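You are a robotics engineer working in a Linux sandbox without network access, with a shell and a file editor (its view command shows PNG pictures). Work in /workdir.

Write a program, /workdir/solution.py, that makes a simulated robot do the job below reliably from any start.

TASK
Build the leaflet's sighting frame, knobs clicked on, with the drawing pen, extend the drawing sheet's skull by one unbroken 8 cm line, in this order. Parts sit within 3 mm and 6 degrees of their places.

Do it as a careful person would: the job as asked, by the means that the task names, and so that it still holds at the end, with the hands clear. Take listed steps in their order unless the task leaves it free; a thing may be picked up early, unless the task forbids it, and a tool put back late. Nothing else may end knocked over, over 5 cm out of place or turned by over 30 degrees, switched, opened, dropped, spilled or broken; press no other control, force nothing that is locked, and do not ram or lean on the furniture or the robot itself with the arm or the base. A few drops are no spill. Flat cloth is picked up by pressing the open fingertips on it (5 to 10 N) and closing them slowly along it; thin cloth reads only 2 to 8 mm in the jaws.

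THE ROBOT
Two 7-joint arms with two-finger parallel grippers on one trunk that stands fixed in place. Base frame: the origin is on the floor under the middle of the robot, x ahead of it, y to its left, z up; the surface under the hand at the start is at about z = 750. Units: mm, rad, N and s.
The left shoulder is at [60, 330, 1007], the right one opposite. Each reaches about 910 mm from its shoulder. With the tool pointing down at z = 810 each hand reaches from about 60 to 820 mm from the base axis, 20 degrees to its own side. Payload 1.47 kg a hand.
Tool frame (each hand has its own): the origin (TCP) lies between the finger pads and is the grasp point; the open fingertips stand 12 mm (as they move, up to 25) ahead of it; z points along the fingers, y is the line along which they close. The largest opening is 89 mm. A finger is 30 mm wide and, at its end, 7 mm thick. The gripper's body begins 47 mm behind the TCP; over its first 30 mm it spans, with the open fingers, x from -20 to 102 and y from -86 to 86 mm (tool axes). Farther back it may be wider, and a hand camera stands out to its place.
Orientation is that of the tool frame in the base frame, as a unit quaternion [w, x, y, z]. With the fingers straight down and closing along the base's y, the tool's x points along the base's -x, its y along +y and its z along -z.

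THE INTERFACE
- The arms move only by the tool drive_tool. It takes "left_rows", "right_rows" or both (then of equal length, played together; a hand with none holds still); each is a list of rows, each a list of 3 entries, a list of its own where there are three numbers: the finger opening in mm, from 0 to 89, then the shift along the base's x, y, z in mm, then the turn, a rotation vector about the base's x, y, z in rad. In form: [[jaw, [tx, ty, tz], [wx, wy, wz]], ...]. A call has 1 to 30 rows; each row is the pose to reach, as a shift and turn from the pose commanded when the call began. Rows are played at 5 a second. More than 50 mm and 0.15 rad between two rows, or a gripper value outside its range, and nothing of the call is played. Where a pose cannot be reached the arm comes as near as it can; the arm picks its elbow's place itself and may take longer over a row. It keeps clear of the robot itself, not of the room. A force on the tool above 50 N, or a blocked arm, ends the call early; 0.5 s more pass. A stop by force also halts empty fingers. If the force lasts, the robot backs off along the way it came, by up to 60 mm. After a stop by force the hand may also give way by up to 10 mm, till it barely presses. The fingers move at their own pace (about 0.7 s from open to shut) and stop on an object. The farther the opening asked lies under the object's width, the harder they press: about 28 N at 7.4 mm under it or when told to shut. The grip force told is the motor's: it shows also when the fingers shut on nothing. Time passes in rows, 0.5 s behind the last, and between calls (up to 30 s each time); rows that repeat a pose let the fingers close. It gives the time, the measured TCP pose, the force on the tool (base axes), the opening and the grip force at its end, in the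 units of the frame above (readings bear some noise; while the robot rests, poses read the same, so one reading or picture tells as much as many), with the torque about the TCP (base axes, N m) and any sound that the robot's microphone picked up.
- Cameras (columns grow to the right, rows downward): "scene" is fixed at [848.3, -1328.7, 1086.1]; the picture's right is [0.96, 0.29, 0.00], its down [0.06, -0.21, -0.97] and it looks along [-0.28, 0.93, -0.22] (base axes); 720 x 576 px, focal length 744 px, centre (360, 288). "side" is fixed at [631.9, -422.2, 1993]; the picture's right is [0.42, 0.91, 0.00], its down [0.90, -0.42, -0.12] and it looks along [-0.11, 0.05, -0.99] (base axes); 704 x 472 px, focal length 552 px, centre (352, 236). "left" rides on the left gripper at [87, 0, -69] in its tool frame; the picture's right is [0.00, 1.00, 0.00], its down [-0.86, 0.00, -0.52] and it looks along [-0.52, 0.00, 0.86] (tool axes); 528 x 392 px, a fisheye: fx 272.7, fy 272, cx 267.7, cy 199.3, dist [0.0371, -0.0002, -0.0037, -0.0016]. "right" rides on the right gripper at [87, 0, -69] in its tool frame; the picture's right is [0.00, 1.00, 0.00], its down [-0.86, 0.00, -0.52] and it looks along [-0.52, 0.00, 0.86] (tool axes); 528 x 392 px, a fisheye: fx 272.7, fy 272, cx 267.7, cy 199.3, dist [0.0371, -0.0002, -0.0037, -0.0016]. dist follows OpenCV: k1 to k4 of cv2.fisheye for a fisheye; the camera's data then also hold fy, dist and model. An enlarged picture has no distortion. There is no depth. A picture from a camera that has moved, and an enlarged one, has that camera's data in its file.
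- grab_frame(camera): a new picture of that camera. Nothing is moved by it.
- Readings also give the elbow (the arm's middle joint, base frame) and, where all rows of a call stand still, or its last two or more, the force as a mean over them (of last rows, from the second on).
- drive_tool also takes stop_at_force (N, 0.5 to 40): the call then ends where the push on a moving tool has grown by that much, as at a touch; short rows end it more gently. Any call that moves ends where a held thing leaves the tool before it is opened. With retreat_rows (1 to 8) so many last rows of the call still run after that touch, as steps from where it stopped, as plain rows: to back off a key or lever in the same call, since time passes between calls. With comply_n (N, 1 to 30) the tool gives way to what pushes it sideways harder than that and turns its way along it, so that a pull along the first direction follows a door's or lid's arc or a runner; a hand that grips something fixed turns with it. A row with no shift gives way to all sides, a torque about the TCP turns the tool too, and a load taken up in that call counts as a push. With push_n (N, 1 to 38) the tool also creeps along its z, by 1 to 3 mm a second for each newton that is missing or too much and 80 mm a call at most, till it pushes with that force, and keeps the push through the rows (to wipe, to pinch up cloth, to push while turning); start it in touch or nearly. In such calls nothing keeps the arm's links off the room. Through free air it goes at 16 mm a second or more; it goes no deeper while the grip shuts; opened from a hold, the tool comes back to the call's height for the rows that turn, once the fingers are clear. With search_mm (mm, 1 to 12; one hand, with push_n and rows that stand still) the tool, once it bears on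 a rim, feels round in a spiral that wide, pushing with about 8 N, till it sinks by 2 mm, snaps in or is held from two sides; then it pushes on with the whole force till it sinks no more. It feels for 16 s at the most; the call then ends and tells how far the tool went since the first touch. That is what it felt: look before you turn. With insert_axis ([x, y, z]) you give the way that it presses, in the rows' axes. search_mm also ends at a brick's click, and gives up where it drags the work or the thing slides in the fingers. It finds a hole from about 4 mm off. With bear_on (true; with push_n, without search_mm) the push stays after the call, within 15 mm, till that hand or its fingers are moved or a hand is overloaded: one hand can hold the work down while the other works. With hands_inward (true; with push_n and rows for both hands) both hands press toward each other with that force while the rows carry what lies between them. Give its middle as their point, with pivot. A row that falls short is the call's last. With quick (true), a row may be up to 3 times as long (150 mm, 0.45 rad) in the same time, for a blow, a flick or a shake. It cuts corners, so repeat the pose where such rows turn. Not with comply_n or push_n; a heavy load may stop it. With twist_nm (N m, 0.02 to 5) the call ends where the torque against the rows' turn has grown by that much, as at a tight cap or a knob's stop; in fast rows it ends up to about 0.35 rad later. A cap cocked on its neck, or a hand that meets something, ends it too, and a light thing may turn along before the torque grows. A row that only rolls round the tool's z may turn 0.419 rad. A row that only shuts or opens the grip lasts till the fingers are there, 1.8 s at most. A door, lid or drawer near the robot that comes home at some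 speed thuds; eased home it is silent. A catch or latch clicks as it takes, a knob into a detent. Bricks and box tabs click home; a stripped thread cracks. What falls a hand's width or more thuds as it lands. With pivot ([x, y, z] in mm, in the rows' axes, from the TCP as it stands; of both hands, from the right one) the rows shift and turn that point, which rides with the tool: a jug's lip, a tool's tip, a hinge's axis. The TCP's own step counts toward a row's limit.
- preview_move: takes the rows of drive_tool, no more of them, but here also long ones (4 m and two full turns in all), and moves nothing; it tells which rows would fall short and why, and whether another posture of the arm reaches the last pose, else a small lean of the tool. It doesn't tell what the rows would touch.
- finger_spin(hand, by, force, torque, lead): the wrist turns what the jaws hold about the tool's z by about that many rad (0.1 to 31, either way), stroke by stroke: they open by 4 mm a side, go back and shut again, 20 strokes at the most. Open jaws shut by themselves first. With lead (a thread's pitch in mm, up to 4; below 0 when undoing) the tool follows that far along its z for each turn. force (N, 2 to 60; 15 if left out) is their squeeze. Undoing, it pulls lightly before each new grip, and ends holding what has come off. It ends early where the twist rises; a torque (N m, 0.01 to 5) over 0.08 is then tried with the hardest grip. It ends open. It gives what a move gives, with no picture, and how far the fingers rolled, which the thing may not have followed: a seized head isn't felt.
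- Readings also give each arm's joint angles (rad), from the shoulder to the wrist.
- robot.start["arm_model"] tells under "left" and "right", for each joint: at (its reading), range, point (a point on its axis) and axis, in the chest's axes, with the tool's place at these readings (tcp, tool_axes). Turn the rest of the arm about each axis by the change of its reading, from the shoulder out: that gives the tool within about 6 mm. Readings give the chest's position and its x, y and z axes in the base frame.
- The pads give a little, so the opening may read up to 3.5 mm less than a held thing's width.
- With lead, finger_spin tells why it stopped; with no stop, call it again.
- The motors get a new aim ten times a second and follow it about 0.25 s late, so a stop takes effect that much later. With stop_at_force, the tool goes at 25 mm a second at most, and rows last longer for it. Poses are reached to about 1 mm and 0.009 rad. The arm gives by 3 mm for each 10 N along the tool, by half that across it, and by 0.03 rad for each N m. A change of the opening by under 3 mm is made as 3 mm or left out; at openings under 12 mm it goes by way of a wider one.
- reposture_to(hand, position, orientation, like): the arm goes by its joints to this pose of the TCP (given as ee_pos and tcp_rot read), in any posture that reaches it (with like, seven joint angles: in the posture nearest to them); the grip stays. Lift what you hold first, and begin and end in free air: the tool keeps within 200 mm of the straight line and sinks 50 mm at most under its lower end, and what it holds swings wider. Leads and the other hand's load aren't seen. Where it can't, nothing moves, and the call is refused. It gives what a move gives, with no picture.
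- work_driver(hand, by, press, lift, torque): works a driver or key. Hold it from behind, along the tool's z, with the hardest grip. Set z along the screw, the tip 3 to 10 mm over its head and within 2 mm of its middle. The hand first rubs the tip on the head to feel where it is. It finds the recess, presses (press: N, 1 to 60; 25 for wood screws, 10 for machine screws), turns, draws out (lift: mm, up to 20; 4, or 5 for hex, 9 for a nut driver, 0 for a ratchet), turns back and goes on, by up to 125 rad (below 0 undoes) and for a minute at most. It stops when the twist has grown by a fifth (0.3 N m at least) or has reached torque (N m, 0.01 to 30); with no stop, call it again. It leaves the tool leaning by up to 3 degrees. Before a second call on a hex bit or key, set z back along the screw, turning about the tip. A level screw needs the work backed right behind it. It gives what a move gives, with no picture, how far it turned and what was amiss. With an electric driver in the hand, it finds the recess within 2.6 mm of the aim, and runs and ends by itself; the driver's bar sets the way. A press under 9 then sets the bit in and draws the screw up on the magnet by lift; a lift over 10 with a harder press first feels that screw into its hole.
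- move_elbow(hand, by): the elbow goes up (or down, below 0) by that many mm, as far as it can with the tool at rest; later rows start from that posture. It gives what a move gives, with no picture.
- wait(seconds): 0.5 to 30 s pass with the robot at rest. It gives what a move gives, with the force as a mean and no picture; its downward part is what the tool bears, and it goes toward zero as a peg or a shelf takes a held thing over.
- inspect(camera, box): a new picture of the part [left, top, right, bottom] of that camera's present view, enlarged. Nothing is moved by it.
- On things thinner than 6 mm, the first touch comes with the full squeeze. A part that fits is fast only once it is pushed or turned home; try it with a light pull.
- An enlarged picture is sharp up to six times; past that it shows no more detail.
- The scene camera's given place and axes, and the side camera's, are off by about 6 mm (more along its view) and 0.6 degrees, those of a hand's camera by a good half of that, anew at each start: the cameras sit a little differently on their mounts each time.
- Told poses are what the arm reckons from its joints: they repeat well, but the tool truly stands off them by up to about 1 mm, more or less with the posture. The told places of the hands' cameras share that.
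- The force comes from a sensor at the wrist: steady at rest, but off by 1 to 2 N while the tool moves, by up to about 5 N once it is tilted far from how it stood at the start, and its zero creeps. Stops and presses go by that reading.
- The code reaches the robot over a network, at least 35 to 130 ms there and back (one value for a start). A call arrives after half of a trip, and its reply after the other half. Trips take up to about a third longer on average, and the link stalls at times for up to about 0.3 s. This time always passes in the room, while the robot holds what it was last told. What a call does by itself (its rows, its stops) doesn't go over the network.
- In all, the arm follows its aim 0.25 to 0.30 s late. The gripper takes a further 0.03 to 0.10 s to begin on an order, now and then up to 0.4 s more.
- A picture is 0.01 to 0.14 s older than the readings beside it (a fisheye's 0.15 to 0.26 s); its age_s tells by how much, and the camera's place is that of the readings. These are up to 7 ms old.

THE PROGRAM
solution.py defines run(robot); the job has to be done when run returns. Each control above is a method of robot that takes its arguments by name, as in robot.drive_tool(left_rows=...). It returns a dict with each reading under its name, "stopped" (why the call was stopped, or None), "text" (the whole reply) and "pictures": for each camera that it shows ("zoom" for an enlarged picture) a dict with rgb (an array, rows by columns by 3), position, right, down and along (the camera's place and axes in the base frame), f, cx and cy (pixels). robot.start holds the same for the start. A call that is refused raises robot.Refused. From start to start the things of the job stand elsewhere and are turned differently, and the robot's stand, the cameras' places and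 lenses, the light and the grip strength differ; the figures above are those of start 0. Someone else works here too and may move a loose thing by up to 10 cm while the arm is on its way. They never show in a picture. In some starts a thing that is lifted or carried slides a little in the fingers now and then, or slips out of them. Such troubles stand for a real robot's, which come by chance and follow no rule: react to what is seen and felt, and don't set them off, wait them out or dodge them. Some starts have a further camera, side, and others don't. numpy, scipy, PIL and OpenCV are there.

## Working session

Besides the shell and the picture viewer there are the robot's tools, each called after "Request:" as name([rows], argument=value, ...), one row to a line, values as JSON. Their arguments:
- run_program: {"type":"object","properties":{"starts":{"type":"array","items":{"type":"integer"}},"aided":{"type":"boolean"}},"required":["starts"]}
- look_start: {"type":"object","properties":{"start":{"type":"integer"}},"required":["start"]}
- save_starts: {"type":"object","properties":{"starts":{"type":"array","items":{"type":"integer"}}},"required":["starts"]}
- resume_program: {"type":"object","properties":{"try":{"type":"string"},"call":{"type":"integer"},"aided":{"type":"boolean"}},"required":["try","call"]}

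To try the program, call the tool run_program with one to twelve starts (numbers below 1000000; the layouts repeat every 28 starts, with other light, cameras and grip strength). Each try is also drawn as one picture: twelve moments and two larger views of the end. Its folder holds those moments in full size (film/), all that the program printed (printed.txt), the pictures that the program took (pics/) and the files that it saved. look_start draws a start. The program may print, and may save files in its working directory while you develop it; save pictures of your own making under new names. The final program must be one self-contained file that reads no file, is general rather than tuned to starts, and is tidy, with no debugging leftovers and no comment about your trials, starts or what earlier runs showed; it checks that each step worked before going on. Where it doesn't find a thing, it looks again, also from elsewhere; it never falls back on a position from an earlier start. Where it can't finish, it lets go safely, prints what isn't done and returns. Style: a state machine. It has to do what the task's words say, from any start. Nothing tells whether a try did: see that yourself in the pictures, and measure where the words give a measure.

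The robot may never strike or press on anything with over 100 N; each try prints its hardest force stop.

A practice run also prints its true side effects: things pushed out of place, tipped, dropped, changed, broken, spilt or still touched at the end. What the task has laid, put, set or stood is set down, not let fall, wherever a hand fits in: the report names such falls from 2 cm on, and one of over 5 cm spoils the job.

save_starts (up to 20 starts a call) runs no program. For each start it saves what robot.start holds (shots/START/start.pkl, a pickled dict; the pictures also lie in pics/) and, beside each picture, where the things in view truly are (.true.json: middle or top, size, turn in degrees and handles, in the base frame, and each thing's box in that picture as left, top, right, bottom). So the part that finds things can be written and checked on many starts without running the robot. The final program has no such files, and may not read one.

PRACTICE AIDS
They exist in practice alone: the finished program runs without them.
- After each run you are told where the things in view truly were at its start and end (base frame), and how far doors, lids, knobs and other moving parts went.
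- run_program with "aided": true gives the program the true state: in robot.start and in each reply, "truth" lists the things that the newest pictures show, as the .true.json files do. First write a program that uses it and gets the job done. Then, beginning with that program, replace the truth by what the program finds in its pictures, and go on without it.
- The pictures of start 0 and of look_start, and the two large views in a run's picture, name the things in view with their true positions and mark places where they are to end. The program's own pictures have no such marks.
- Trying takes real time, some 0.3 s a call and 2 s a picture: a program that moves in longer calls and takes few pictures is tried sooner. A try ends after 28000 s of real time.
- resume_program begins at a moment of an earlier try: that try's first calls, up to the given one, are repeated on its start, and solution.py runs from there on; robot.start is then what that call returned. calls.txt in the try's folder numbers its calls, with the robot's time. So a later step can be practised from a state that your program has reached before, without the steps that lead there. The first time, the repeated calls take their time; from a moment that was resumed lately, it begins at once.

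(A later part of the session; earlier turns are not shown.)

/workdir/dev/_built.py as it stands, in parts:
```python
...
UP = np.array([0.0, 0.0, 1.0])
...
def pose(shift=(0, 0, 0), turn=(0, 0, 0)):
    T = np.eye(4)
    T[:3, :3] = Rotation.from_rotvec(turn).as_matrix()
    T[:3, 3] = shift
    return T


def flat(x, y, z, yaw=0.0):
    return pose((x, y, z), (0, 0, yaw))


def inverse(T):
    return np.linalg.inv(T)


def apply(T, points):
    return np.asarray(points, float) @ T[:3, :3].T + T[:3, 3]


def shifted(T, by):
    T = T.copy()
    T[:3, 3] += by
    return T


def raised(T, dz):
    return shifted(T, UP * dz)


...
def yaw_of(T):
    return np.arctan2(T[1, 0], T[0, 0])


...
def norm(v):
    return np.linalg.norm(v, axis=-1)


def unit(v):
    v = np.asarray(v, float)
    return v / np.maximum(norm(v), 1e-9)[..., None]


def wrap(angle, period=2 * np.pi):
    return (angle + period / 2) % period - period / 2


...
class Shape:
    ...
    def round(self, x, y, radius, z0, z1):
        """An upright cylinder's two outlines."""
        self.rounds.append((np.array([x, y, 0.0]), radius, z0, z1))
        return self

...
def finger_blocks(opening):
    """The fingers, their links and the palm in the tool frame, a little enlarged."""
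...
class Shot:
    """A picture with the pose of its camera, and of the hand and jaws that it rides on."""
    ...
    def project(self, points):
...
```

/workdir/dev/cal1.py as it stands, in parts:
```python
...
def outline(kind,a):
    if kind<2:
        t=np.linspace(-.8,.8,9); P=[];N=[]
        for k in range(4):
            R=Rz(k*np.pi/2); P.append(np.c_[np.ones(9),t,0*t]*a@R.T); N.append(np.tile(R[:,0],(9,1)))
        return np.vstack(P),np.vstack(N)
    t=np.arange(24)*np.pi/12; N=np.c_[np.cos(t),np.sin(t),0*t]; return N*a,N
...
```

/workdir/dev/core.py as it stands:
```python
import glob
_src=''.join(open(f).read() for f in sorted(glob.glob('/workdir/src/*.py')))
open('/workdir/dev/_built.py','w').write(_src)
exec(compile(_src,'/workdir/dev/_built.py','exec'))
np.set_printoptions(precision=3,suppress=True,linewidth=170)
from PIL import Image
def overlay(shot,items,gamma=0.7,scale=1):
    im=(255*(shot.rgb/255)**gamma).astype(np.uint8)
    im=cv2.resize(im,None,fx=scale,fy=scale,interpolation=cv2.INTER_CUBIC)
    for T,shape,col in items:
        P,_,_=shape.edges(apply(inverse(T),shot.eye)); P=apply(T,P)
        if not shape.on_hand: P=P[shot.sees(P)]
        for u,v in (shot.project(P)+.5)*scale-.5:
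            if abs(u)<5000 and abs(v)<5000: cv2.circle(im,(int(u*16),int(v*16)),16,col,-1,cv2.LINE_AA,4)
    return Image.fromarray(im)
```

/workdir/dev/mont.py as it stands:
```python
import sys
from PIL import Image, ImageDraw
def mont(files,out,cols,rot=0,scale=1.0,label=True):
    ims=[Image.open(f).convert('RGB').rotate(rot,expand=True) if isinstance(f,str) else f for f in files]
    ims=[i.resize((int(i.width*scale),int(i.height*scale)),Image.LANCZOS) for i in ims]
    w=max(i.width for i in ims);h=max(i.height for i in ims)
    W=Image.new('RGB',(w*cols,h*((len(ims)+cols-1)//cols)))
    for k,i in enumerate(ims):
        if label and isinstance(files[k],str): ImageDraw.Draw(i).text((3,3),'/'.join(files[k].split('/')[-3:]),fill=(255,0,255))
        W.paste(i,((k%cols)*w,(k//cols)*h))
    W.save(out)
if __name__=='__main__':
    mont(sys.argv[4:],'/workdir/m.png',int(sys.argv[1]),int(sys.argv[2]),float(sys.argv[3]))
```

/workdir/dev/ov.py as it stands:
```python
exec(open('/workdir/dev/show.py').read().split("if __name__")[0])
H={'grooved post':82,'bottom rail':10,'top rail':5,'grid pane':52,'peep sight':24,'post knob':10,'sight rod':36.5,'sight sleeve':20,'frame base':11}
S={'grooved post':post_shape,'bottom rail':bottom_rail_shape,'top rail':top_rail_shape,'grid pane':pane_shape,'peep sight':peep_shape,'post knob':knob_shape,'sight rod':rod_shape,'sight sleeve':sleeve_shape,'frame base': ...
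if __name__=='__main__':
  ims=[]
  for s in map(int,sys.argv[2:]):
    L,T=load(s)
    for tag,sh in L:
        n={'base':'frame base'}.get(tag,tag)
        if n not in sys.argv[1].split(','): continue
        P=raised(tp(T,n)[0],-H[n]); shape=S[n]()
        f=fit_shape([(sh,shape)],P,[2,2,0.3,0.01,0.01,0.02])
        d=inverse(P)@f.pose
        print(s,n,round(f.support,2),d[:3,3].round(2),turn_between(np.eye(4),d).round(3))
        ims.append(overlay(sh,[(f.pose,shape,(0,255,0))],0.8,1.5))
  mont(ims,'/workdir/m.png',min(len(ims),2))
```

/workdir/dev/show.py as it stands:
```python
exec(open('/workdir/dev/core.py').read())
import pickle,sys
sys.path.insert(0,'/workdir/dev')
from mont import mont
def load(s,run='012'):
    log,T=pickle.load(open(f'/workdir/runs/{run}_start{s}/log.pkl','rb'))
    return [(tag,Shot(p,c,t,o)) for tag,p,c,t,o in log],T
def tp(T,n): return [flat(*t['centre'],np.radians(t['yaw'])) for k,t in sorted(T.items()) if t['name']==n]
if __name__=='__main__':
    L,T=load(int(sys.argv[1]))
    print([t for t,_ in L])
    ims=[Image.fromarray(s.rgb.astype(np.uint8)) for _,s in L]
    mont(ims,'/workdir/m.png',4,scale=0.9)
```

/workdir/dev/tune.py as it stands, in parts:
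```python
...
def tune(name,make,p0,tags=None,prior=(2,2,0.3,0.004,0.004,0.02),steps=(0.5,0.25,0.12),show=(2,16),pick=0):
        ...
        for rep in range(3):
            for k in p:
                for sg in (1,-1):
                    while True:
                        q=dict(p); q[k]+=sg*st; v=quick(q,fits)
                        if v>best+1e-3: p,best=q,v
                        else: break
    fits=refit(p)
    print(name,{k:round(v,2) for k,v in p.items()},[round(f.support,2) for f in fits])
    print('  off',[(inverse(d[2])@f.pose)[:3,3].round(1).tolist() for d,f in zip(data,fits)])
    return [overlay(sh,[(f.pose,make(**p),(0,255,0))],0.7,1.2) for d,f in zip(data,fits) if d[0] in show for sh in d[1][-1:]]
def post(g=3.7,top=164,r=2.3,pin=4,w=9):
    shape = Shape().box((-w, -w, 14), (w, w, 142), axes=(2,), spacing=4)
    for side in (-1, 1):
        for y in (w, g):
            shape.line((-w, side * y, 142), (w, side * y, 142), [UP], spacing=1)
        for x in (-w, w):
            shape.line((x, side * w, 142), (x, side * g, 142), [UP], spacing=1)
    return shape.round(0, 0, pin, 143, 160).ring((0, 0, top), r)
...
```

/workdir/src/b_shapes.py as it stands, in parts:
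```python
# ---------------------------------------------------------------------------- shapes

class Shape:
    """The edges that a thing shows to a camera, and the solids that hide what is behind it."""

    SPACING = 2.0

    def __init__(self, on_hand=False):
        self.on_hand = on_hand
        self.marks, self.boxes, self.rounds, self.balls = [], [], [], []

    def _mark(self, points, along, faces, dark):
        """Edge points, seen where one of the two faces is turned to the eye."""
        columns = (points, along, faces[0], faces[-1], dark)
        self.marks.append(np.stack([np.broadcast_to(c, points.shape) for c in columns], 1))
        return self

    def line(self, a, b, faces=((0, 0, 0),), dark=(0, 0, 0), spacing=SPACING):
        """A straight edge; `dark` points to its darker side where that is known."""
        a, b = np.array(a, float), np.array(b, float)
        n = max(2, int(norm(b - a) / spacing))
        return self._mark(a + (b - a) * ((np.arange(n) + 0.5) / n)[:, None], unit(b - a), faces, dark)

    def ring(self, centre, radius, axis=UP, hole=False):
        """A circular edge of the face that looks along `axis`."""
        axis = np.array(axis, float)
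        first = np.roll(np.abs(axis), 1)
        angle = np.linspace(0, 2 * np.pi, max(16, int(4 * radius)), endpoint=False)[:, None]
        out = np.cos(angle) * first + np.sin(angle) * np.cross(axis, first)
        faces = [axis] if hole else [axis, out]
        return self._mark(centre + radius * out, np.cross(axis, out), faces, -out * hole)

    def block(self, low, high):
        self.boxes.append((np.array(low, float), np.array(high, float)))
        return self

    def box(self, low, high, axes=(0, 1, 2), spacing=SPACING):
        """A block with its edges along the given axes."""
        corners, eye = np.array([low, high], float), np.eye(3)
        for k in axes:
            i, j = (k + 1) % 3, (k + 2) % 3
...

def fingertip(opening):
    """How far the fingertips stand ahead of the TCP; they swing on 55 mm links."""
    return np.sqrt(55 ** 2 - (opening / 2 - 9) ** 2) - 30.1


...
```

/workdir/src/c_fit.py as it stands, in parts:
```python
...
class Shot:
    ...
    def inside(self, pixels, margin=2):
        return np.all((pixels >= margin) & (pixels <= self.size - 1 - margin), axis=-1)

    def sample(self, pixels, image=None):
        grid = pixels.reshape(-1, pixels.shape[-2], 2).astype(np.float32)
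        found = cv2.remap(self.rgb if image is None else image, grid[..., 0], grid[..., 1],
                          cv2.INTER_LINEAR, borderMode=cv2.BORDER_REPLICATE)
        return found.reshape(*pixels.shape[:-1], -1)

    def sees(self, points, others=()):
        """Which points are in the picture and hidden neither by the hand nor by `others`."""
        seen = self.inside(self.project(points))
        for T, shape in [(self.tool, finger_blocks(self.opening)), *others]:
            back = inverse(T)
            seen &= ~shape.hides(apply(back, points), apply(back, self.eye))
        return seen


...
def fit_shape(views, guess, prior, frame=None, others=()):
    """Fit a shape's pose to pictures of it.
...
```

View /workdir/m.png

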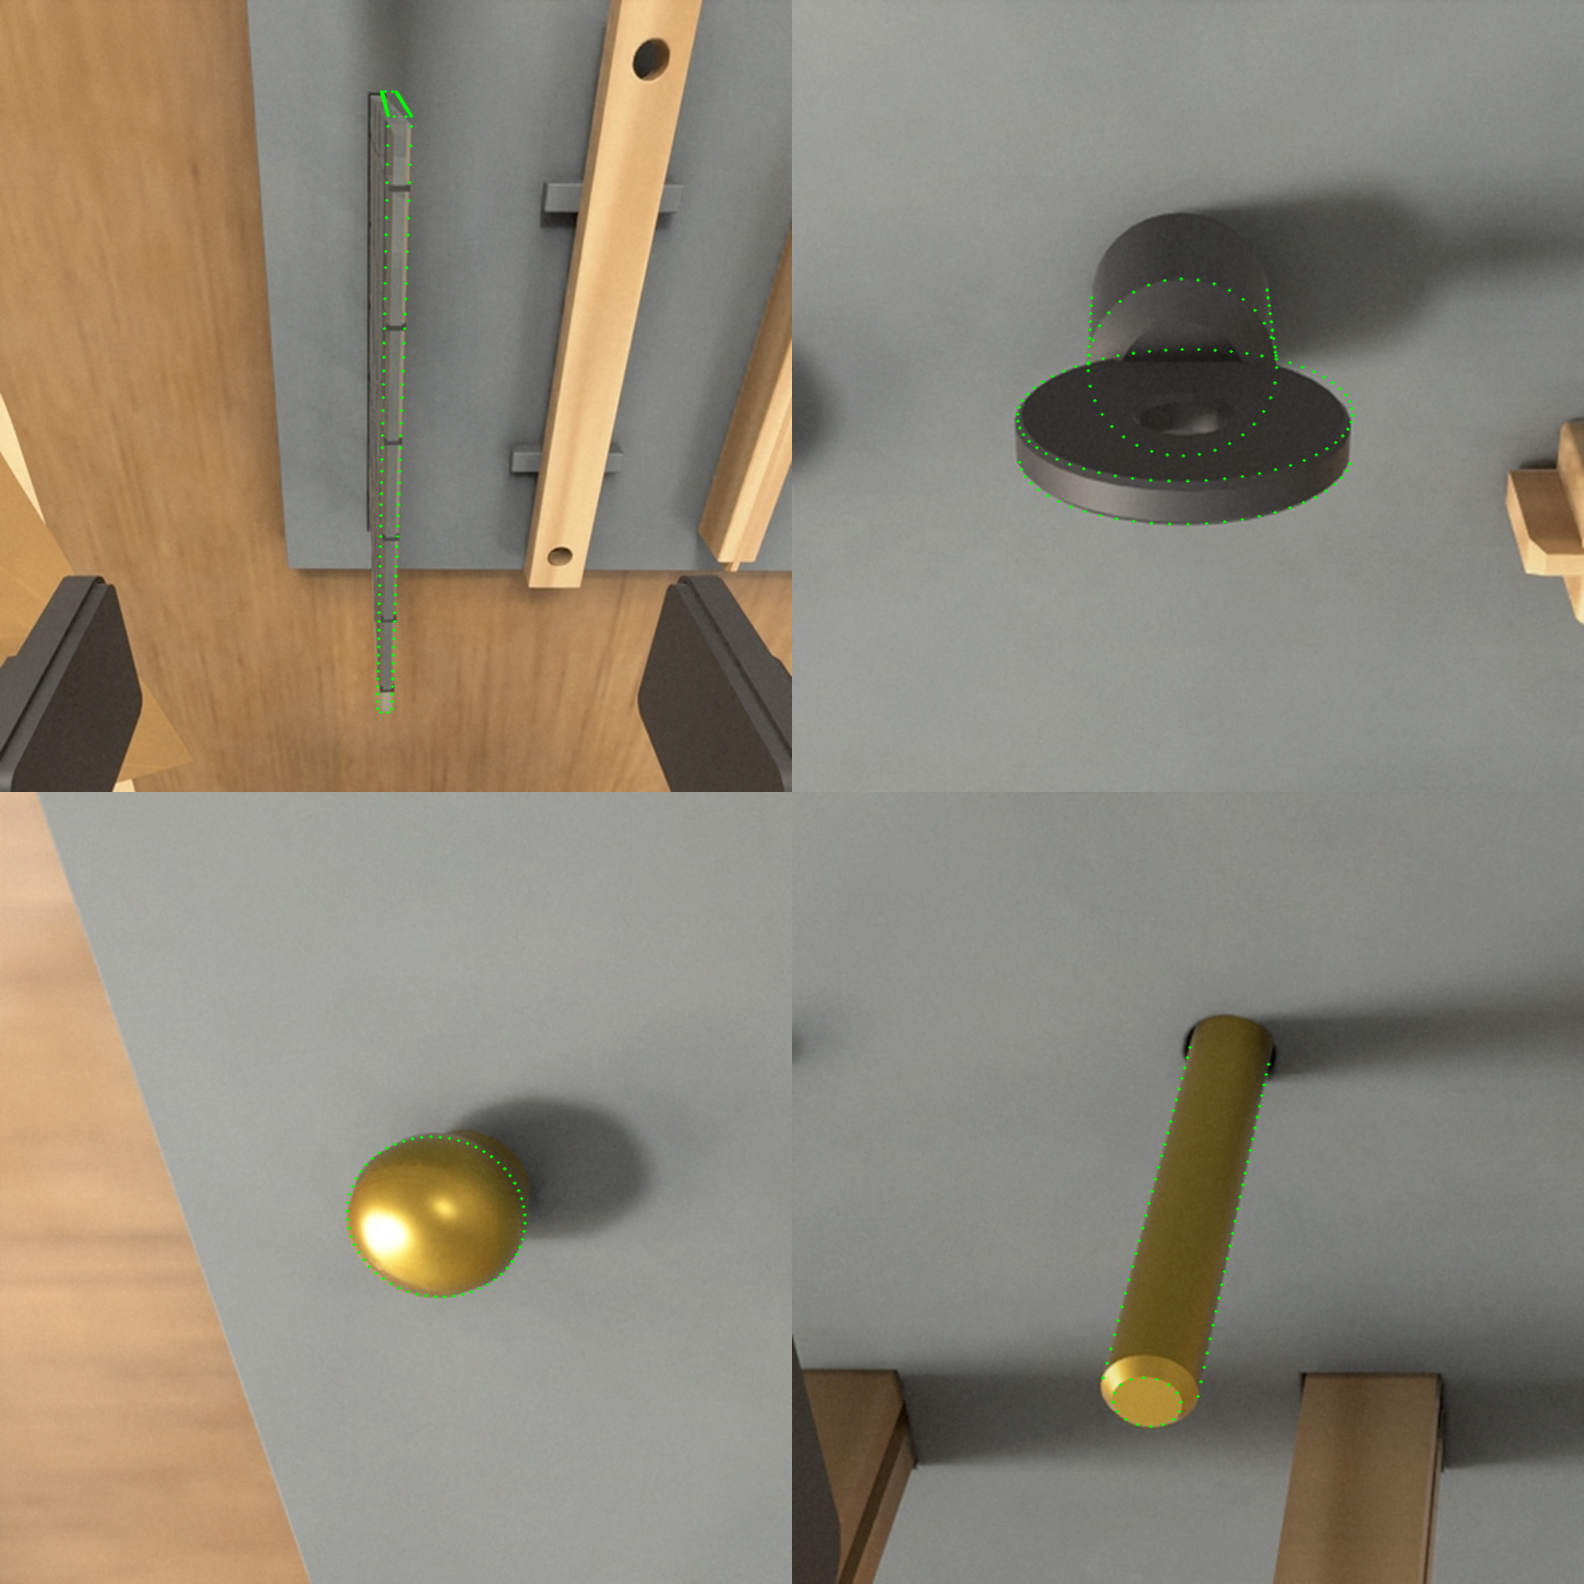

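```bash
cd /workdir && cat >> dev/core.py <<'EOF'
import pickle,sys,os,json
sys.path.insert(0,'/workdir/dev'); sys.path.insert(0,'/workdir')
from mont import mont
def load(s,run='012'):
    log,T=pickle.load(open(f'/workdir/runs/{run}_start{s}/log.pkl','rb'))
    return [(tag,Shot(p,c,t,o)) for tag,p,c,t,o in log],T
def tp(T,n): return [flat(*t['centre'],np.radians(t['yaw'] or 0)) for k,t in sorted(T.items()) if t['name']==n]
H={'grooved post':82,'bottom rail':10,'top rail':5,'grid pane':52,'peep sight':24,'post knob':10,'sight rod':36.5,'sight sleeve':20,'frame base':11,'frame board':14}
EOF
rm dev/show.py dev/ov.py
sed -i "1s#.*#exec(open('/workdir/dev/core.py').read())#; s/Pool(4)/Pool(2)/" dev/tune.py
export OMP_NUM_THREADS=1 OPENBLAS_NUM_THREADS=1; time python dev/tune.py
```

```text
top rail {'h': 4.75, 'L': 94.75, 'w': 9.87} [np.float64(0.86), np.float64(0.85), np.float64(0.87), np.float64(0.86), np.float64(0.83)]
  off [[-0.1, 0.4, -0.1], [0.4, 0.7, -0.1], [0.1, 0.3, -0.1], [-0.0, -0.7, -0.3], [-0.2, 0.2, -0.0]]
bottom rail {'L': 70.0, 'w': 7.0, 'z': 18.5, 'T': 75.0, 't': 1.25, 'tz': 18.5} [np.float64(0.87), np.float64(0.89), np.float64(0.88), np.float64(0.88), np.float64(0.82), np.float64(0.86)]
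  off [[-0.1, 0.5, 0.0], [0.6, 0.1, 0.1], [0.5, -0.5, 0.0], [-0.0, -0.9, -0.0], [1.2, -0.5, 0.1], [0.7, -1.0, 0.0]]
peep sight {'r': 9.0, 'h': 15.0, 'R': 14.5, 't': 2.0, 'z': 34.25, 'e': 3.0} [np.float64(0.63), np.float64(0.68), np.float64(0.66), np.float64(0.67), np.float64(0.62), np.float64(0.61)]
  off [[0.3, 0.0, -0.2], [0.3, 0.2, -0.1], [-0.3, -0.0, -0.1], [0.2, -0.3, -0.4], [0.4, 0.3, -0.2], [-0.7, -0.0, -0.0]]
grooved post {'g': 3.82, 'top': 163.13, 'r': 2.18, 'pin': 4.0, 'w': 9.0} [np.float64(0.79), np.float64(0.8), np.float64(0.77), np.float64(0.76), np.float64(0.73), np.float64(0.74)]
  off [[-0.3, 0.7, 0.5], [-0.7, 0.7, 0.4], [-0.5, 0.3, 0.5], [0.8, -0.2, 0.5], [0.3, -0.1, 0.4], [-1.0, 0.2, 0.6]]
post knob {'z': 10.5, 'r': 10.0, 'n': 7.25, 'nz': 0.0} [np.float64(0.63), np.float64(0.63), np.float64(0.6), np.float64(0.68), np.float64(0.51), np.float64(0.53)]
  off [[0.3, -0.9, -0.1], [0.2, 1.0, -0.1], [-0.6, 0.3, 0.2], [0.2, -0.7, -0.3], [0.3, -0.1, 0.0], [-0.6, 0.2, -0.1]]
sight rod {'r': 5.0, 't': 3.62, 'c': 71.38} [np.float64(0.79), np.float64(0.81), np.float64(0.81), np.float64(0.79), np.float64(0.75), np.float64(0.8)]
  off [[-0.2, 1.3, -0.1], [-0.3, 1.5, -0.1], [-0.0, 0.5, -0.0], [-0.4, -0.6, -0.2], [0.0, 0.9, -0.1], [-0.5, 1.0, -0.1]]
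frame base {'m': 9.38, 'px': 80.0, 'py': 48.0, 'ry': -52.0, 'rr': 5.25, 'a': 99.75, 'b': 74.75} [np.float64(0.76), np.float64(0.77), np.float64(0.81), np.float64(0.74), np.float64(0.74), np.float64(0.84)]
  off [[1.1, -1.4, -0.1], [0.3, -0.9, -0.2], [0.4, 0.6, -0.1], [0.5, -0.4, 0.1], [-0.4, -0.6, 0.1], [1.2, 0.9, -0.1]]
real	0m13.536s
user	0m21.994s
sys	0m0.696s
```

```bash
cd /workdir && cat > /tmp/k.py <<'EOF'
exec(open('/workdir/dev/core.py').read())
import glob
ims=[]
for s in (8,11,16,19,22):
    L,T=load(s)
    for tag,sh in L:
        if tag=='post knob':
            P=raised(tp(T,tag)[0],0); u,v=sh.project(P[:3,3])
            im=Image.fromarray((255*(sh.rgb/255)**.7).astype(np.uint8)).crop((int(u-110),int(v-110),int(u+110),int(v+110))).resize((400,400),Image.BICUBIC)
            d=sh.eye-P[:3,3]; print(s,np.degrees(np.arctan2(norm(d[:2]),d[2])).round())
            ims.append(im)
mont(ims,'/workdir/m.png',5)
EOF
python /tmp/k.py; ls runs/00[4-9]*/pics | head -80 | tr '\n' ' '
```

```text
8 45.0
11 35.0
16 48.0
19 29.0
22 29.0
runs/004_start0/pics: 000_left.json 000_left.png 000_right.json 000_right.png 000_scene.json 000_scene.png 000_side.json 000_side.png 004_right.json 004_right.png 005_zoom.json 005_zoom.png 006_zoom.json 006_zoom.png 007_zoom.json 007_zoom.png 008_zoom.json 008_zoom.png 009_zoom.json 009_zoom.png 010_zoom.json 010_zoom.png 011_zoom.json 011_zoom.png 012_zoom.json 012_zoom.png 013_zoom.json 013_zoom.png 017_right.json 017_right.png 018_zoom.json 018_zoom.png  runs/005_start0/pics: 000_left.json 000_left.png 000_right.json 000_right.png 000_scene.json 000_scene.png 000_side.json 000_side.png 003_left.json 003_left.png 004_zoom.json 004_zoom.png 005_zoom.json 005_zoom.png 006_zoom.json 006_zoom.png 007_zoom.json 007_zoom.png 008_zoom.json 008_zoom.png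 009_zoom.json 009_zoom.png 010_zoom.json 010_zoom.png 011_zoom.json 011_zoom.png 014_left.json 014_left.png 015_zoom.json 015_zoom.png 016_zoom.json 016_zoom.png  runs/006_start0/pics: 000_left.json 000_left.png 000_right.json 000_right.png 000_scene.json 000_scene.png 000_side.json 000_side.png 003_left.json 003_left.png 004_zoom.json 
```

View /workdir/m.png

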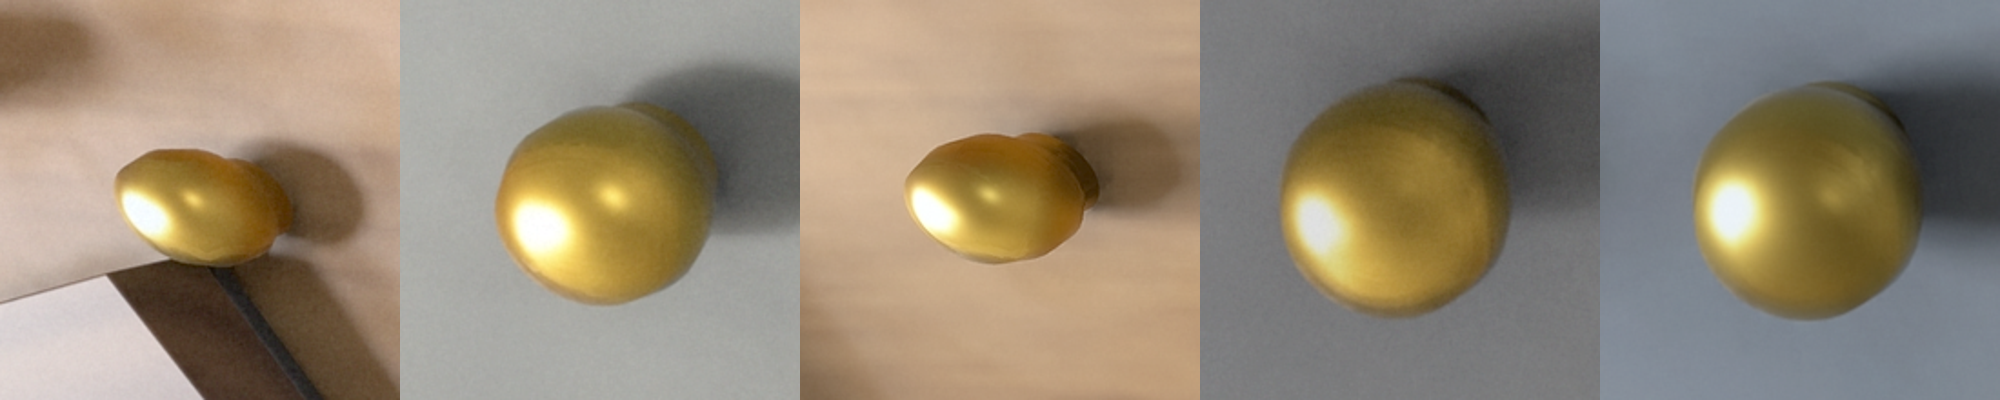

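```bash
cd /workdir && python - <<'EOF'
src=open('src/b_shapes.py').read()
tail=src[src.index('def fingertip'):]
head='''# ---------------------------------------------------------------------------- shapes

class Shape:
    """The edges that a thing shows to a camera, and the solids that hide what is behind it."""

    SPACING = 2.0

    def __init__(self, on_hand=False):
        self.on_hand = on_hand
        self.marks, self.cones, self.boxes, self.drums = [], [], [], []

    def _mark(self, points, along, faces, dark=0.0, sharp=True):
        """Edge points between two faces; unless sharp, they show only as part of the outline."""
        columns = (points, along, dark, faces[0], faces[-1], sharp)
        self.marks.append(np.stack([np.broadcast_to(c, points.shape) for c in columns], 1))
        return self

    def line(self, a, b, faces=(0.0,), dark=0.0, spacing=SPACING):
        """A straight edge; `dark` points to its darker side where that is known."""
        a, b = np.array(a, float), np.array(b, float)
        n = max(2, int(norm(b - a) / spacing))
        return self._mark(a + (b - a) * ((np.arange(n) + 0.5) / n)[:, None], unit(b - a), faces, dark)

    def hole(self, centre, radius):
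        """The rim of a round hole in an upward face."""
        out = circle(max(16, int(5 * radius)))
        return self._mark(centre + radius * out, np.cross(UP, out), [UP], -out)

    def block(self, low, high):
        self.boxes.append((low, high))
        return self

    def box(self, low, high, axes=(0, 1, 2), spacing=SPACING):
        """A block with its edges along the given axes."""
        corners, eye = np.array([low, high], float), np.eye(3)
        for k in axes:
            i, j = (k + 1) % 3, (k + 2) % 3
            for si, sj in ((0, 0), (0, 1), (1, 0), (1, 1)):
                ends = corners.copy()
                ends[:, i], ends[:, j] = corners[si, i], corners[sj, j]
                self.line(*ends, [eye[i] * (2 * si - 1), eye[j] * (2 * sj - 1)], spacing=spacing)
        return self.block(low, high)

    def turned(self, *profile):
        """A body turned about z, from its (radius, height) corners going up the outside."""
        corners = np.array(profile, float)
        normals = unit(np.diff(corners, axis=0) @ [[0, -1], [1, 0]])
        for (radius, z), pair in zip(corners[1:], zip(normals, normals[1:])):
            out = circle(max(16, int(5 * radius)))
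            self._mark(radius * out + z * UP, np.cross(UP, out), [n[0] * out + n[1] * UP for n in pair],
                       sharp=pair[0] @ pair[1] < 0.75)
        for a, b, normal in zip(corners, corners[1:], normals):
            if normal[0] > 0.05:
                self.cones.append((a, b, normal))
                cuts = np.linspace(a, b, 2 + int(abs(a[0] - b[0])))
                self.drums += [(min(p[0], q[0]), p[1], q[1]) for p, q in zip(cuts, cuts[1:])]
        return self

    def edges(self, eye):
        """Points, directions and dark sides of the edges visible from `eye`."""
        marks = np.concatenate(self.marks)
        facing = np.einsum('nfi,ni->nf', marks[:, 3:5], unit(eye - marks[:, 0]))
        shown = (facing.max(1) > 0.02) & ((marks[:, 5, 0] > 0) | (facing.min(1) < 0))
        found = [marks[shown | ~marks[:, 3].any(1), :3]]
        for a, b, normal in self.cones:
            cosine = (a[0] - normal[1] / normal[0] * (eye[2] - a[1])) / max(norm(eye[:2]), 1e-6)
            n = max(1, int(norm(b - a) / self.SPACING * 1.5))
            for side in (-1, 1) if abs(cosine) < 1 else ():
                angle = np.arctan2(eye[1], eye[0]) + side * np.arccos(cosine)
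                axes = np.array([[np.cos(angle), np.sin(angle), 0], UP])
                points = (a + (b - a) * ((np.arange(n) + 0.5) / n)[:, None]) @ axes
                found.append(np.stack([points, 0 * points + unit(b - a) @ axes, 0 * points], 1))
        found = np.concatenate(found)
        found = found[~self.hides(found[:, 0], eye, slack=0.3)]
        return found[:, 0], found[:, 1], found[:, 2]

    def hides(self, points, eye, slack=0.0):
        """Which points have one of the solids, shrunk by `slack`, between them and the eye."""
        ray = eye - points
        ray = np.where(np.abs(ray) < 1e-9, 1e-9, ray)
        points = points + slack * unit(ray)
        hidden = np.zeros(points.shape[:-1], bool)
        for low, high in np.array(self.boxes, float):
            a, b = (low + slack - points) / ray, (high - slack - points) / ray
            enter, leave = np.minimum(a, b).max(-1), np.maximum(a, b).min(-1)
            hidden |= (enter < leave) & (leave > 0) & (enter < 1)
        spot, level = points[..., :2], ray[..., :2]
        nearest = -np.sum(spot * level, -1) / np.sum(level ** 2, -1)
        for radius, z0, z1 in self.drums:
            a, b = (z0 - points[..., 2]) / ray[..., 2], (z1 - points[..., 2]) / ray[..., 2]
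            first, last = np.maximum(np.minimum(a, b), 0), np.minimum(np.maximum(a, b), 1)
            gap = norm(spot + np.clip(nearest, first, last)[..., None] * level)
            hidden |= (first < last) & (gap < radius - slack)
        return hidden


def circle(count):
    angle = np.linspace(0, 2 * np.pi, count, endpoint=False)
    return np.column_stack([np.cos(angle), np.sin(angle), 0 * angle])


'''
open('src/b_shapes.py','w').write(head+tail)
t=open('dev/tune.py').read()
t=t[:t.index('def post(')]+'''
def knob(c=7.3,cz=2.5,n=6.2,nz=4,r1=8.7,z1=7,r2=10,z2=11,r3=9,z3=15,r4=6,z4=18.3):
    return Shape().turned((0,0),(c,0),(c,cz),(n,nz),(r1,z1),(r2,z2),(r3,z3),(r4,z4),(0,20))
def rod(r=5,t=3.6,c=71.4):
    return Shape().turned((r,14),(r,c),(t,73),(0,73))
def peep(r=9,h=15,r2=5.5,h2=19,R=14.7,t=2,z=33.5):
    shape = Shape().turned((0,0),(r,0),(r,h),(r2,h2)).block((-10,-2,22),(10,2,44)).block((-14,-2,28),(14,2,38))
    out=circle(60)[:,[0,2,1]]; out=out[out[:,2]>-.8]
    for side in (-1, 1):
        shape._mark((0,side*t,z)+R*out,np.cross([0,1,0],out),[(0,side,0),out])
    return shape
def pane(x=62.5,b=0.5,z0=2,t=2,L=75,top=104):
    shape=Shape().box((-L,-t,14),(L,t,top),spacing=4); shape.boxes=[]
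    for X in np.linspace(-x,x,6):
      for s in(-1,1):
        shape.line((X+s*b,-t,top),(X+s*b,t,top),[UP],dark=(-s,0,0),spacing=.8)
    return shape
def sleeve(r=9,i=5.5,c=39):
    return Shape().turned((0,0),(r,0),(r,c),(r-40+c,40),(i,40)).hole((0,0,40),i)
import inspect as I
D=lambda f:{k:float(v.default) for k,v in I.signature(f).parameters.items()}
if __name__=='__main__':
    from multiprocessing import Pool
    jobs=[('post knob',knob,None),('sight rod',rod,None),('peep sight',peep,None),('sight sleeve',sleeve,None)]
    def do(i): n,f,t=jobs[i]; return tune(n,f,D(f),t,show=(16,19))
    with Pool(2) as P: ims=sum(P.map(do,range(len(jobs))),[])
    mont([i.crop((100,100,540,540)) for i in ims],'/workdir/m.png',4)
'''
open('dev/tune.py','w').write(t.replace('[round(f.support,2)','[float(round(f.support,2))'))
EOF
export OMP_NUM_THREADS=1 OPENBLAS_NUM_THREADS=1; time python dev/tune.py
```

```text
sight rod {'r': 5.0, 't': 3.6, 'c': 71.4} [0.79, 0.82, 0.82, 0.8, 0.75, 0.83]
  off [[-0.2, 1.4, -0.2], [-0.3, 1.5, -0.2], [-0.0, 0.5, -0.1], [-0.4, -0.5, -0.3], [0.0, 0.9, -0.2], [-0.5, 1.1, -0.2]]
peep sight {'r': 8.75, 'h': 15.25, 'r2': 5.5, 'h2': 19.0, 'R': 14.95, 't': 1.5, 'z': 33.89} [0.66, 0.67, 0.66, 0.68, 0.66, 0.61]
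  off [[0.5, -0.2, -0.0], [0.5, -0.1, 0.1], [-0.0, -0.3, 0.1], [0.3, -0.7, -0.1], [0.6, -0.0, 0.0], [-0.5, -0.3, 0.2]]
post knob {'c': 7.3, 'cz': 2.25, 'n': 8.2, 'nz': 4.5, 'r1': 9.58, 'z1': 8.0, 'r2': 10.0, 'z2': 10.87, 'r3': 8.88, 'z3': 15.62, 'r4': 5.5, 'z4': 18.3} [0.76, 0.69, 0.7, 0.77, 0.58, 0.61]
  off [[0.0, -1.0, 0.0], [0.1, 1.0, 0.0], [-0.7, 0.3, 0.1], [0.1, -0.8, -0.0], [0.3, -0.2, -0.1], [-0.7, 0.1, -0.1]]
sight sleeve {'r': 8.88, 'i': 5.88, 'c': 39.25} [0.77, 0.74, 0.72, 0.76, 0.7, 0.73]
  off [[-0.5, 0.6, 0.1], [-0.9, -0.2, 0.2], [1.1, 0.4, 0.1], [0.7, -1.1, 0.2], [0.5, -0.1, 0.2], [-1.0, 0.3, 0.1]]
real	0m7.621s
user	0m11.733s
sys	0m0.484s
```

```bash
cd /workdir && cat > /tmp/lf.py <<'EOF'
exec(open('/workdir/dev/core.py').read())
for s in (2,8,11,16,19,22):
    L,T=load(s)
    print(s,[ (t['name'],t['centre'],t.get('size'),t.get('yaw'),t.get('foot_top_z')) for t in T.values() if 'leaf' in t['name'] or 'sheet' in t['name']])
print(sorted({t['name'] for t in T.values()}))
print([t for t in T.values() if 'leaf' in t['name']])
ims=[]
for s in (8,11,16,19,22,2):
    L,T=load(s); ims+=[Image.fromarray(sh.rgb.astype(np.uint8)) for tag,sh in L if tag=='right']
mont(ims,'/workdir/m.png',3)
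EOF
python /tmp/lf.py
```

```text
2 [('drawing sheet', [750.0, -154.0, 750.0], None, None, None), ('frame leaflet', [418.0, -531.0, 883.0], [420.0, 193.0, 265.0], -87.0, [750.0, 1015.0])]
8 [('drawing sheet', [750.0, -154.0, 750.0], None, None, None), ('frame leaflet', [419.0, -643.0, 883.0], [420.0, 193.0, 265.0], -96.0, [750.0, 1015.0])]
11 [('drawing sheet', [700.0, -154.0, 750.0], None, None, None), ('frame leaflet', [360.0, -628.0, 883.0], [420.0, 193.0, 265.0], -86.0, [750.0, 1015.0])]
16 [('drawing sheet', [750.0, -154.0, 750.0], None, None, None), ('frame leaflet', [422.0, -616.0, 883.0], [420.0, 193.0, 265.0], -91.0, [750.0, 1015.0])]
19 [('drawing sheet', [700.0, -104.0, 750.0], None, None, None), ('frame leaflet', [345.0, -560.0, 883.0], [420.0, 193.0, 265.0], -91.0, [750.0, 1015.0])]
22 [('drawing sheet', [700.0, -154.0, 750.0], None, None, None), ('frame leaflet', [376.0, -629.0, 883.0], [420.0, 193.0, 265.0], -86.0, [750.0, 1015.0])]
['bottom rail', 'brown wrapping paper', 'drawing pen', 'drawing sheet', 'frame base', 'frame board', 'frame leaflet', 'grid pane', 'grooved post', 'peep sight', 'pen cap', 'post knob', 'sight rod', 'sight sleeve', 'top rail']
[{'name': 'frame leaflet', 'centre': [376.0, -629.0, 883.0], 'size': [420.0, 193.0, 265.0], 'yaw': -86.0, 'tilt': 0, 'foot_top_z': [750.0, 1015.0]}]
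```

View /workdir/m.png

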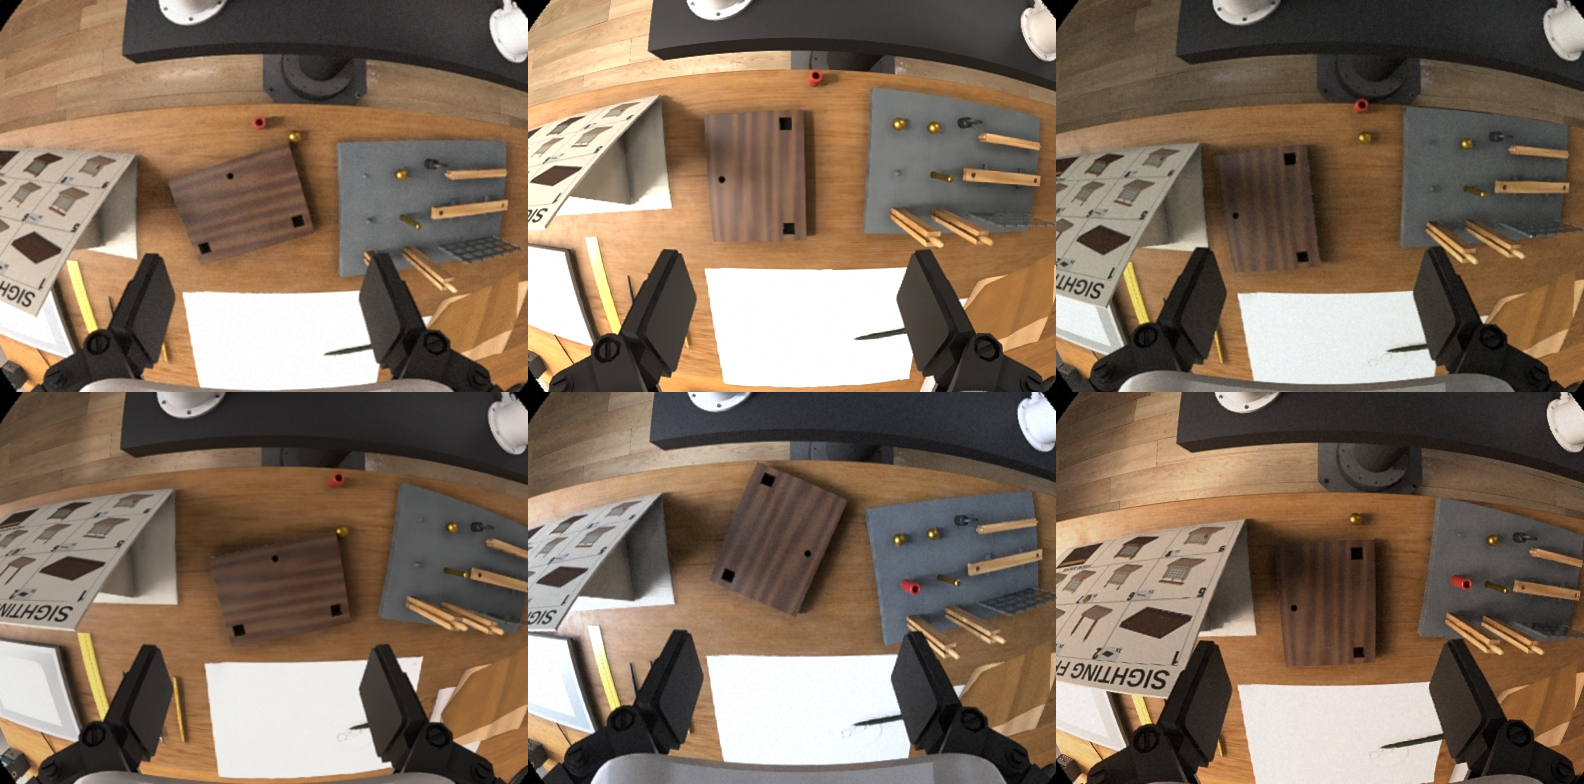

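```bash
cd /workdir && cat > src/d_parts.py <<'EOF'
# ---------------------------------------------------------------------------- the kit
# Each thing's frame has its origin in the middle of its underside.

TABLE_Z = 750.0
POST_X, POST_Y, ROD_Y = 80.0, 48.0, -52.0


def plate_shape(half_x, half_y, height):
    return Shape().box((-half_x, -half_y, 0), (half_x, half_y, height), spacing=4)


def base_shape():
    shape = plate_shape(99.8, 74.8, 22)
    corners = 9.4 * np.array([(1, 1, 0), (-1, 1, 0), (-1, -1, 0), (1, -1, 0)])
    for x in (-POST_X, POST_X):
        middle = np.array([x, POST_Y, 22])
        for a, b in zip(corners, np.roll(corners, 1, axis=0)):
            shape.line(middle + a, middle + b, [UP], dark=-unit(a + b), spacing=1.2)
    return shape.hole((0, ROD_Y, 22), 5.3)


def leaflet_shape():
    shape = Shape()
    for x in (-210, 210):
        shape.line((x, -96, 2), (x, 96, 2), spacing=5).line((x, -96, 2), (x, 38, 265), spacing=5)
    return shape.line((-210, -96, 2), (210, -96, 2), spacing=8).line((-210, 38, 265), (210, 38, 265), spacing=8)


def post_shape():
    shape = Shape().box((-9, -9, 0), (9, 9, 142), axes=(2,), spacing=4)
    for side in (-1, 1):
        for y in (9, 3.8):
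            shape.line((-9, side * y, 142), (9, side * y, 142), [UP], spacing=1)
        for x in (-9, 9):
            shape.line((x, side * 9, 142), (x, side * 3.8, 142), [UP], spacing=1)
    return shape.turned((4, 143), (4, 159.5), (2.2, 163.5), (0, 163.5))


def bottom_rail_shape():
    shape = Shape().box((-70, -7, 0), (70, 7, 18.5), spacing=3)
    for end in (-1, 1):
        shape.line((end * 75, -2, 18.5), (end * 75, 2, 18.5), spacing=0.7)
        for y in (-2, 2):
            shape.line((end * 70.5, y, 18.5), (end * 75, y, 18.5), spacing=1)
    return shape


def pane_shape():
    shape = Shape().box((-75, -2, 0), (75, 2, 104), spacing=4)
    for x in np.linspace(-62.5, 62.5, 6):
        for side in (-1, 1):
            shape.line((x + side / 2, -2, 104), (x + side / 2, 2, 104), [UP], (-side, 0, 0), 0.8)
    return shape


def top_rail_shape():
    shape = Shape().box((-94.8, -9.9, 0), (94.8, 9.9, 10), spacing=3)
    return shape.hole((-POST_X, 0, 10), 4.75).hole((POST_X, 0, 10), 4.75)


def knob_shape():
    return Shape().turned((0, 0), (7.3, 0), (7.3, 2.3), (8.2, 4.5), (9.6, 8), (10, 11), (8.9, 15.6),
                          (5.5, 18.3), (0, 20))


def rod_shape():
    return Shape().turned((0, 0), (3.6, 0), (5, 1.6), (5, 71.4), (3.6, 73), (0, 73))


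def sleeve_shape():
    return Shape().turned((0, 0), (8.9, 0), (8.9, 39.3), (8.2, 40), (0, 40)).hole((0, 0, 40), 5.9)


def peep_shape():
    shape = Shape().turned((0, 0), (8.8, 0), (8.8, 15.2), (5.5, 19))
    out = circle(60)[:, [0, 2, 1]]
    out = out[out[:, 2] > -0.8]
    for side in (-1, 1):
        shape._mark((0, 1.7 * side, 33.5) + 14.9 * out, np.cross((0, 1, 0), out), [(0, side, 0), out])
    return shape.block((-10, -2, 22), (10, 2, 44)).block((-14, -2, 28), (14, 2, 38))


EOF
cat > src/e_search.py <<'EOF'
# ---------------------------------------------------------------------------- coarse search

class TopView:
    """A picture laid out on level planes round a point of the table."""

    DIRECTIONS = 12

    def __init__(self, shot, centre, reach, cell):
        self.shot, self.cell = shot, cell
        self.half = int(reach / cell) + 1
        steps = np.arange(-self.half, self.half + 1) * cell
        self.grid = np.stack(np.meshgrid(centre[0] + steps, centre[1] + steps), -1)
        self.cache = {}

    def colours(self, z):
        """The colours on the plane at height z, and where it is in view."""
        points = np.dstack([self.grid, np.full(self.grid.shape[:2], z)])
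        pixels = self.shot.project(points)
        return self.shot.sample(pixels), self.shot.sees_pixels(pixels)

    def contrast(self, z):
        """For each direction: how clearly the colour changes that way and not at right angles."""
        if z not in self.cache:
            colours, seen = self.colours(z)
            logs = cv2.GaussianBlur(np.log(colours + 10), (0, 0), 1.2)
            dx, dy = (np.gradient(logs, axis=k) for k in (1, 0))
            angles = np.arange(self.DIRECTIONS) * np.pi / self.DIRECTIONS
            change = np.array([norm(dx * np.cos(a) + dy * np.sin(a)) for a in angles], np.float32)
            change = np.maximum(change - np.roll(change, self.DIRECTIONS // 2, axis=0), 0)
            self.cache[z] = np.where(seen, change / (change + 0.05), np.float32(0.2))
        return self.cache[z]


def search_outline(shot, shape, around, reach, yaws, cell=2.5, count=4):
    """The poses, within `reach` of the pose `around` and turned by `yaws`, that best show a shape."""
    size = max(norm(shape.edges(1000 * UP)[0][:, :2]))
    view = TopView(shot, around[:2, 3], reach + 1.3 * size + 4 * cell, cell)
    n = int(reach / cell)
    best, best_yaw = np.zeros((2 * n + 1, 2 * n + 1)), np.zeros((2 * n + 1, 2 * n + 1))
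    for yaw in yaws:
        T = shifted(pose(turn=UP * yaw) @ shifted(around, -around[:3, 3]), around[:3, 3])
        points, along, _ = shape.edges(apply(inverse(T), shot.eye))
        pick = slice(None, None, max(1, len(points) // 70))
        points, along = apply(T, points[pick]), along[pick] @ T[:3, :3].T
        ray, levels = points - shot.eye, np.round(points[:, 2] / 4) * 4
        spots = points + ray * ((levels - points[:, 2]) / ray[:, 2])[:, None]
        across = np.cross(along, ray)
        turns = np.rint(np.arctan2(across[:, 1], across[:, 0]) / np.pi * view.DIRECTIONS).astype(int)
        corners = np.rint((spots - T[:3, 3])[:, :2] / cell).astype(int) + view.half - n
        score = sum(view.contrast(z)[k % view.DIRECTIONS, j:j + 2 * n + 1, i:i + 2 * n + 1]
                    for z, k, (i, j) in zip(levels, turns, corners)) / len(points)
        best_yaw[score > best] = yaw
        best = np.maximum(best, score)
    peaks = np.argwhere(best == cv2.dilate(best, np.ones((9, 9))))
    peaks = peaks[np.argsort(-best[tuple(peaks.T)])[:count]]
    return [shifted(pose(turn=UP * best_yaw[j, i]) @ shifted(around, -around[:3, 3]),
                    around[:3, 3] + [(i - n) * cell, (j - n) * cell, 0]) for j, i in peaks]


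EOF
python - <<'EOF'
p='/workdir/src/c_fit.py'; s=open(p).read()
s=s.replace('''    def sees(self, points, others=()):''','''    def sees_pixels(self, pixels):
        """Which pixels are in the picture and show something other than the hand."""
        mask = np.ones(self.rgb.shape[:2], np.float32)
        for low, high in finger_blocks(self.opening).boxes:
            corners = np.stack(np.meshgrid(*np.linspace(low, high, 4).T), -1).reshape(-1, 3)
            outline = np.clip(self.project(apply(self.tool, corners)), -9999, 9999).astype(np.int32)
            cv2.fillConvexPoly(mask, cv2.convexHull(outline), 0)
        return self.inside(pixels) & (self.sample(pixels, mask)[..., 0] > 0.99)

    def sees(self, points, others=()):''')
open(p,'w').write(s)
EOF
cat > /tmp/s1.py <<'EOF'
exec(open('/workdir/dev/core.py').read())
import time
for s in (2,8,11,16,19,22):
    L,T=load(s); D=dict(L)
    for name,tag,shape,ar,reach,yaws,cell,h in (
        ('frame base','right',Shape().box((-100,-75,21.9),(100,75,22),axes=(0,1),spacing=4),flat(400,-150,750),330,np.radians(np.arange(0,180,3)),2.5,11),
        ('frame board','left',Shape().box((-180,-115,17.9),(180,115,18),axes=(0,1),spacing=4),flat(400,100,750),300,np.radians(np.arange(0,180,2)),3,14),
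        ('frame leaflet','right',leaflet_shape(),flat(400,-600,750,-np.pi/2),200,np.radians(np.arange(-20,21,2)),4,133)):
        t0=time.time(); C=search_outline(D[tag],shape,ar,reach,yaws,cell); t1=time.time()-t0
        P=raised(tp(T,name)[0],-h)
        full={'frame base':base_shape(),'frame board':plate_shape(180,115,18)}.get(name,shape)
        out=[]
        for c in C[:3]:
            f=fit_shape([(D[tag],full)],c,[3,3,0.5,0,0,0.03])
            out.append((np.round((f.pose-P)[:2,3],1).tolist(),float(np.degrees(wrap(yaw_of(f.pose)-yaw_of(P),np.pi)).round(1)),float(f.support.round(2))))
        print(s,name,round(t1,1),out)
EOF
export OMP_NUM_THREADS=1 OPENBLAS_NUM_THREADS=1; python /tmp/s1.py
```

```text
2 frame base 0.2 [([0.7, -2.0], -0.5, 0.7), ([0.7, -1.8], -0.5, 0.7), ([1.9, -43.6], -0.9, 0.28)]
2 frame board 0.2 [([0.0, 0.9], 0.6, 0.75), ([-94.9, 5.1], 6.2, 0.4), ([-25.7, 3.4], 0.7, 0.52)]
2 frame leaflet 0.8 [([10.3, -1.3], 0.5, 0.55), ([-51.2, -3.8], -2.5, 0.42), ([-51.1, 24.8], -2.8, 0.4)]
8 frame base 0.2 [([-0.9, -0.5], 0.7, 0.41), ([-57.7, 411.5], -12.7, 0.28), ([-315.2, -101.9], -17.2, 0.3)]
8 frame board 0.2 [([1.0, 0.2], 0.1, 0.78), ([-43.3, -1.8], -2.5, 0.55), ([-123.5, -4.0], -4.0, 0.43)]
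8 frame leaflet 0.8 [([-0.4, -1.1], -0.4, 0.54), ([-36.2, 6.9], -6.6, 0.37), ([-134.6, 177.6], 27.4, 0.21)]
11 frame base 0.2 [([-0.1, 0.3], -0.4, 0.76), ([-0.7, 15.1], -0.9, 0.38), ([-93.8, -72.3], 0.4, 0.31)]
11 frame board 0.1 [([0.5, 0.2], -0.4, 0.78), ([-28.0, 0.7], 0.6, 0.66), ([-0.9, -101.9], 0.3, 0.54)]
11 frame leaflet 0.7 [([1.6, -0.5], -0.8, 0.63), ([-40.5, 205.6], 11.5, 0.38), ([39.0, 8.2], 8.3, 0.52)]
16 frame base 0.2 [([-33.6, -7.2], 81.8, 0.29), ([-173.2, 470.8], 84.6, 0.25), ([0.3, -0.9], -0.4, 0.69)]
16 frame board 0.2 [([-0.9, -0.4], 0.4, 0.74), ([-80.1, -0.7], 0.0, 0.52), ([7.4, -152.0], 4.8, 0.39)]
16 frame leaflet 0.7 [([6.3, -1.3], 0.4, 0.56), ([-53.7, 183.1], 1.2, 0.33), ([8.4, 26.9], 7.7, 0.47)]
19 frame base 0.1 [([-0.6, 0.3], -0.5, 0.33), ([-15.1, -2.3], -2.5, 0.3), ([-59.0, -266.1], -13.6, 0.31)]
19 frame board 0.1 [([-1.1, -0.3], -0.1, 0.73), ([-70.7, 13.5], 8.1, 0.35), ([-30.7, 3.9], 0.2, 0.41)]
19 frame leaflet 0.7 [([-4.2, 0.7], 0.1, 0.58), ([45.0, 2.3], 9.7, 0.49), ([-68.7, 113.8], 19.9, 0.22)]
22 frame base 0.2 [([-1.6, -0.6], -0.2, 0.79), ([2.8, 246.7], -55.9, 0.3), ([-55.8, -107.2], 25.0, 0.3)]
22 frame board 0.2 [([0.2, 1.5], 0.5, 0.76), ([-38.3, -6.2], -0.1, 0.51), ([-90.1, -17.2], 1.0, 0.47)]
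22 frame leaflet 0.8 [([3.0, 0.7], 0.1, 0.61), ([42.0, 12.6], 10.1, 0.52), ([77.4, 10.5], 17.2, 0.49)]
```

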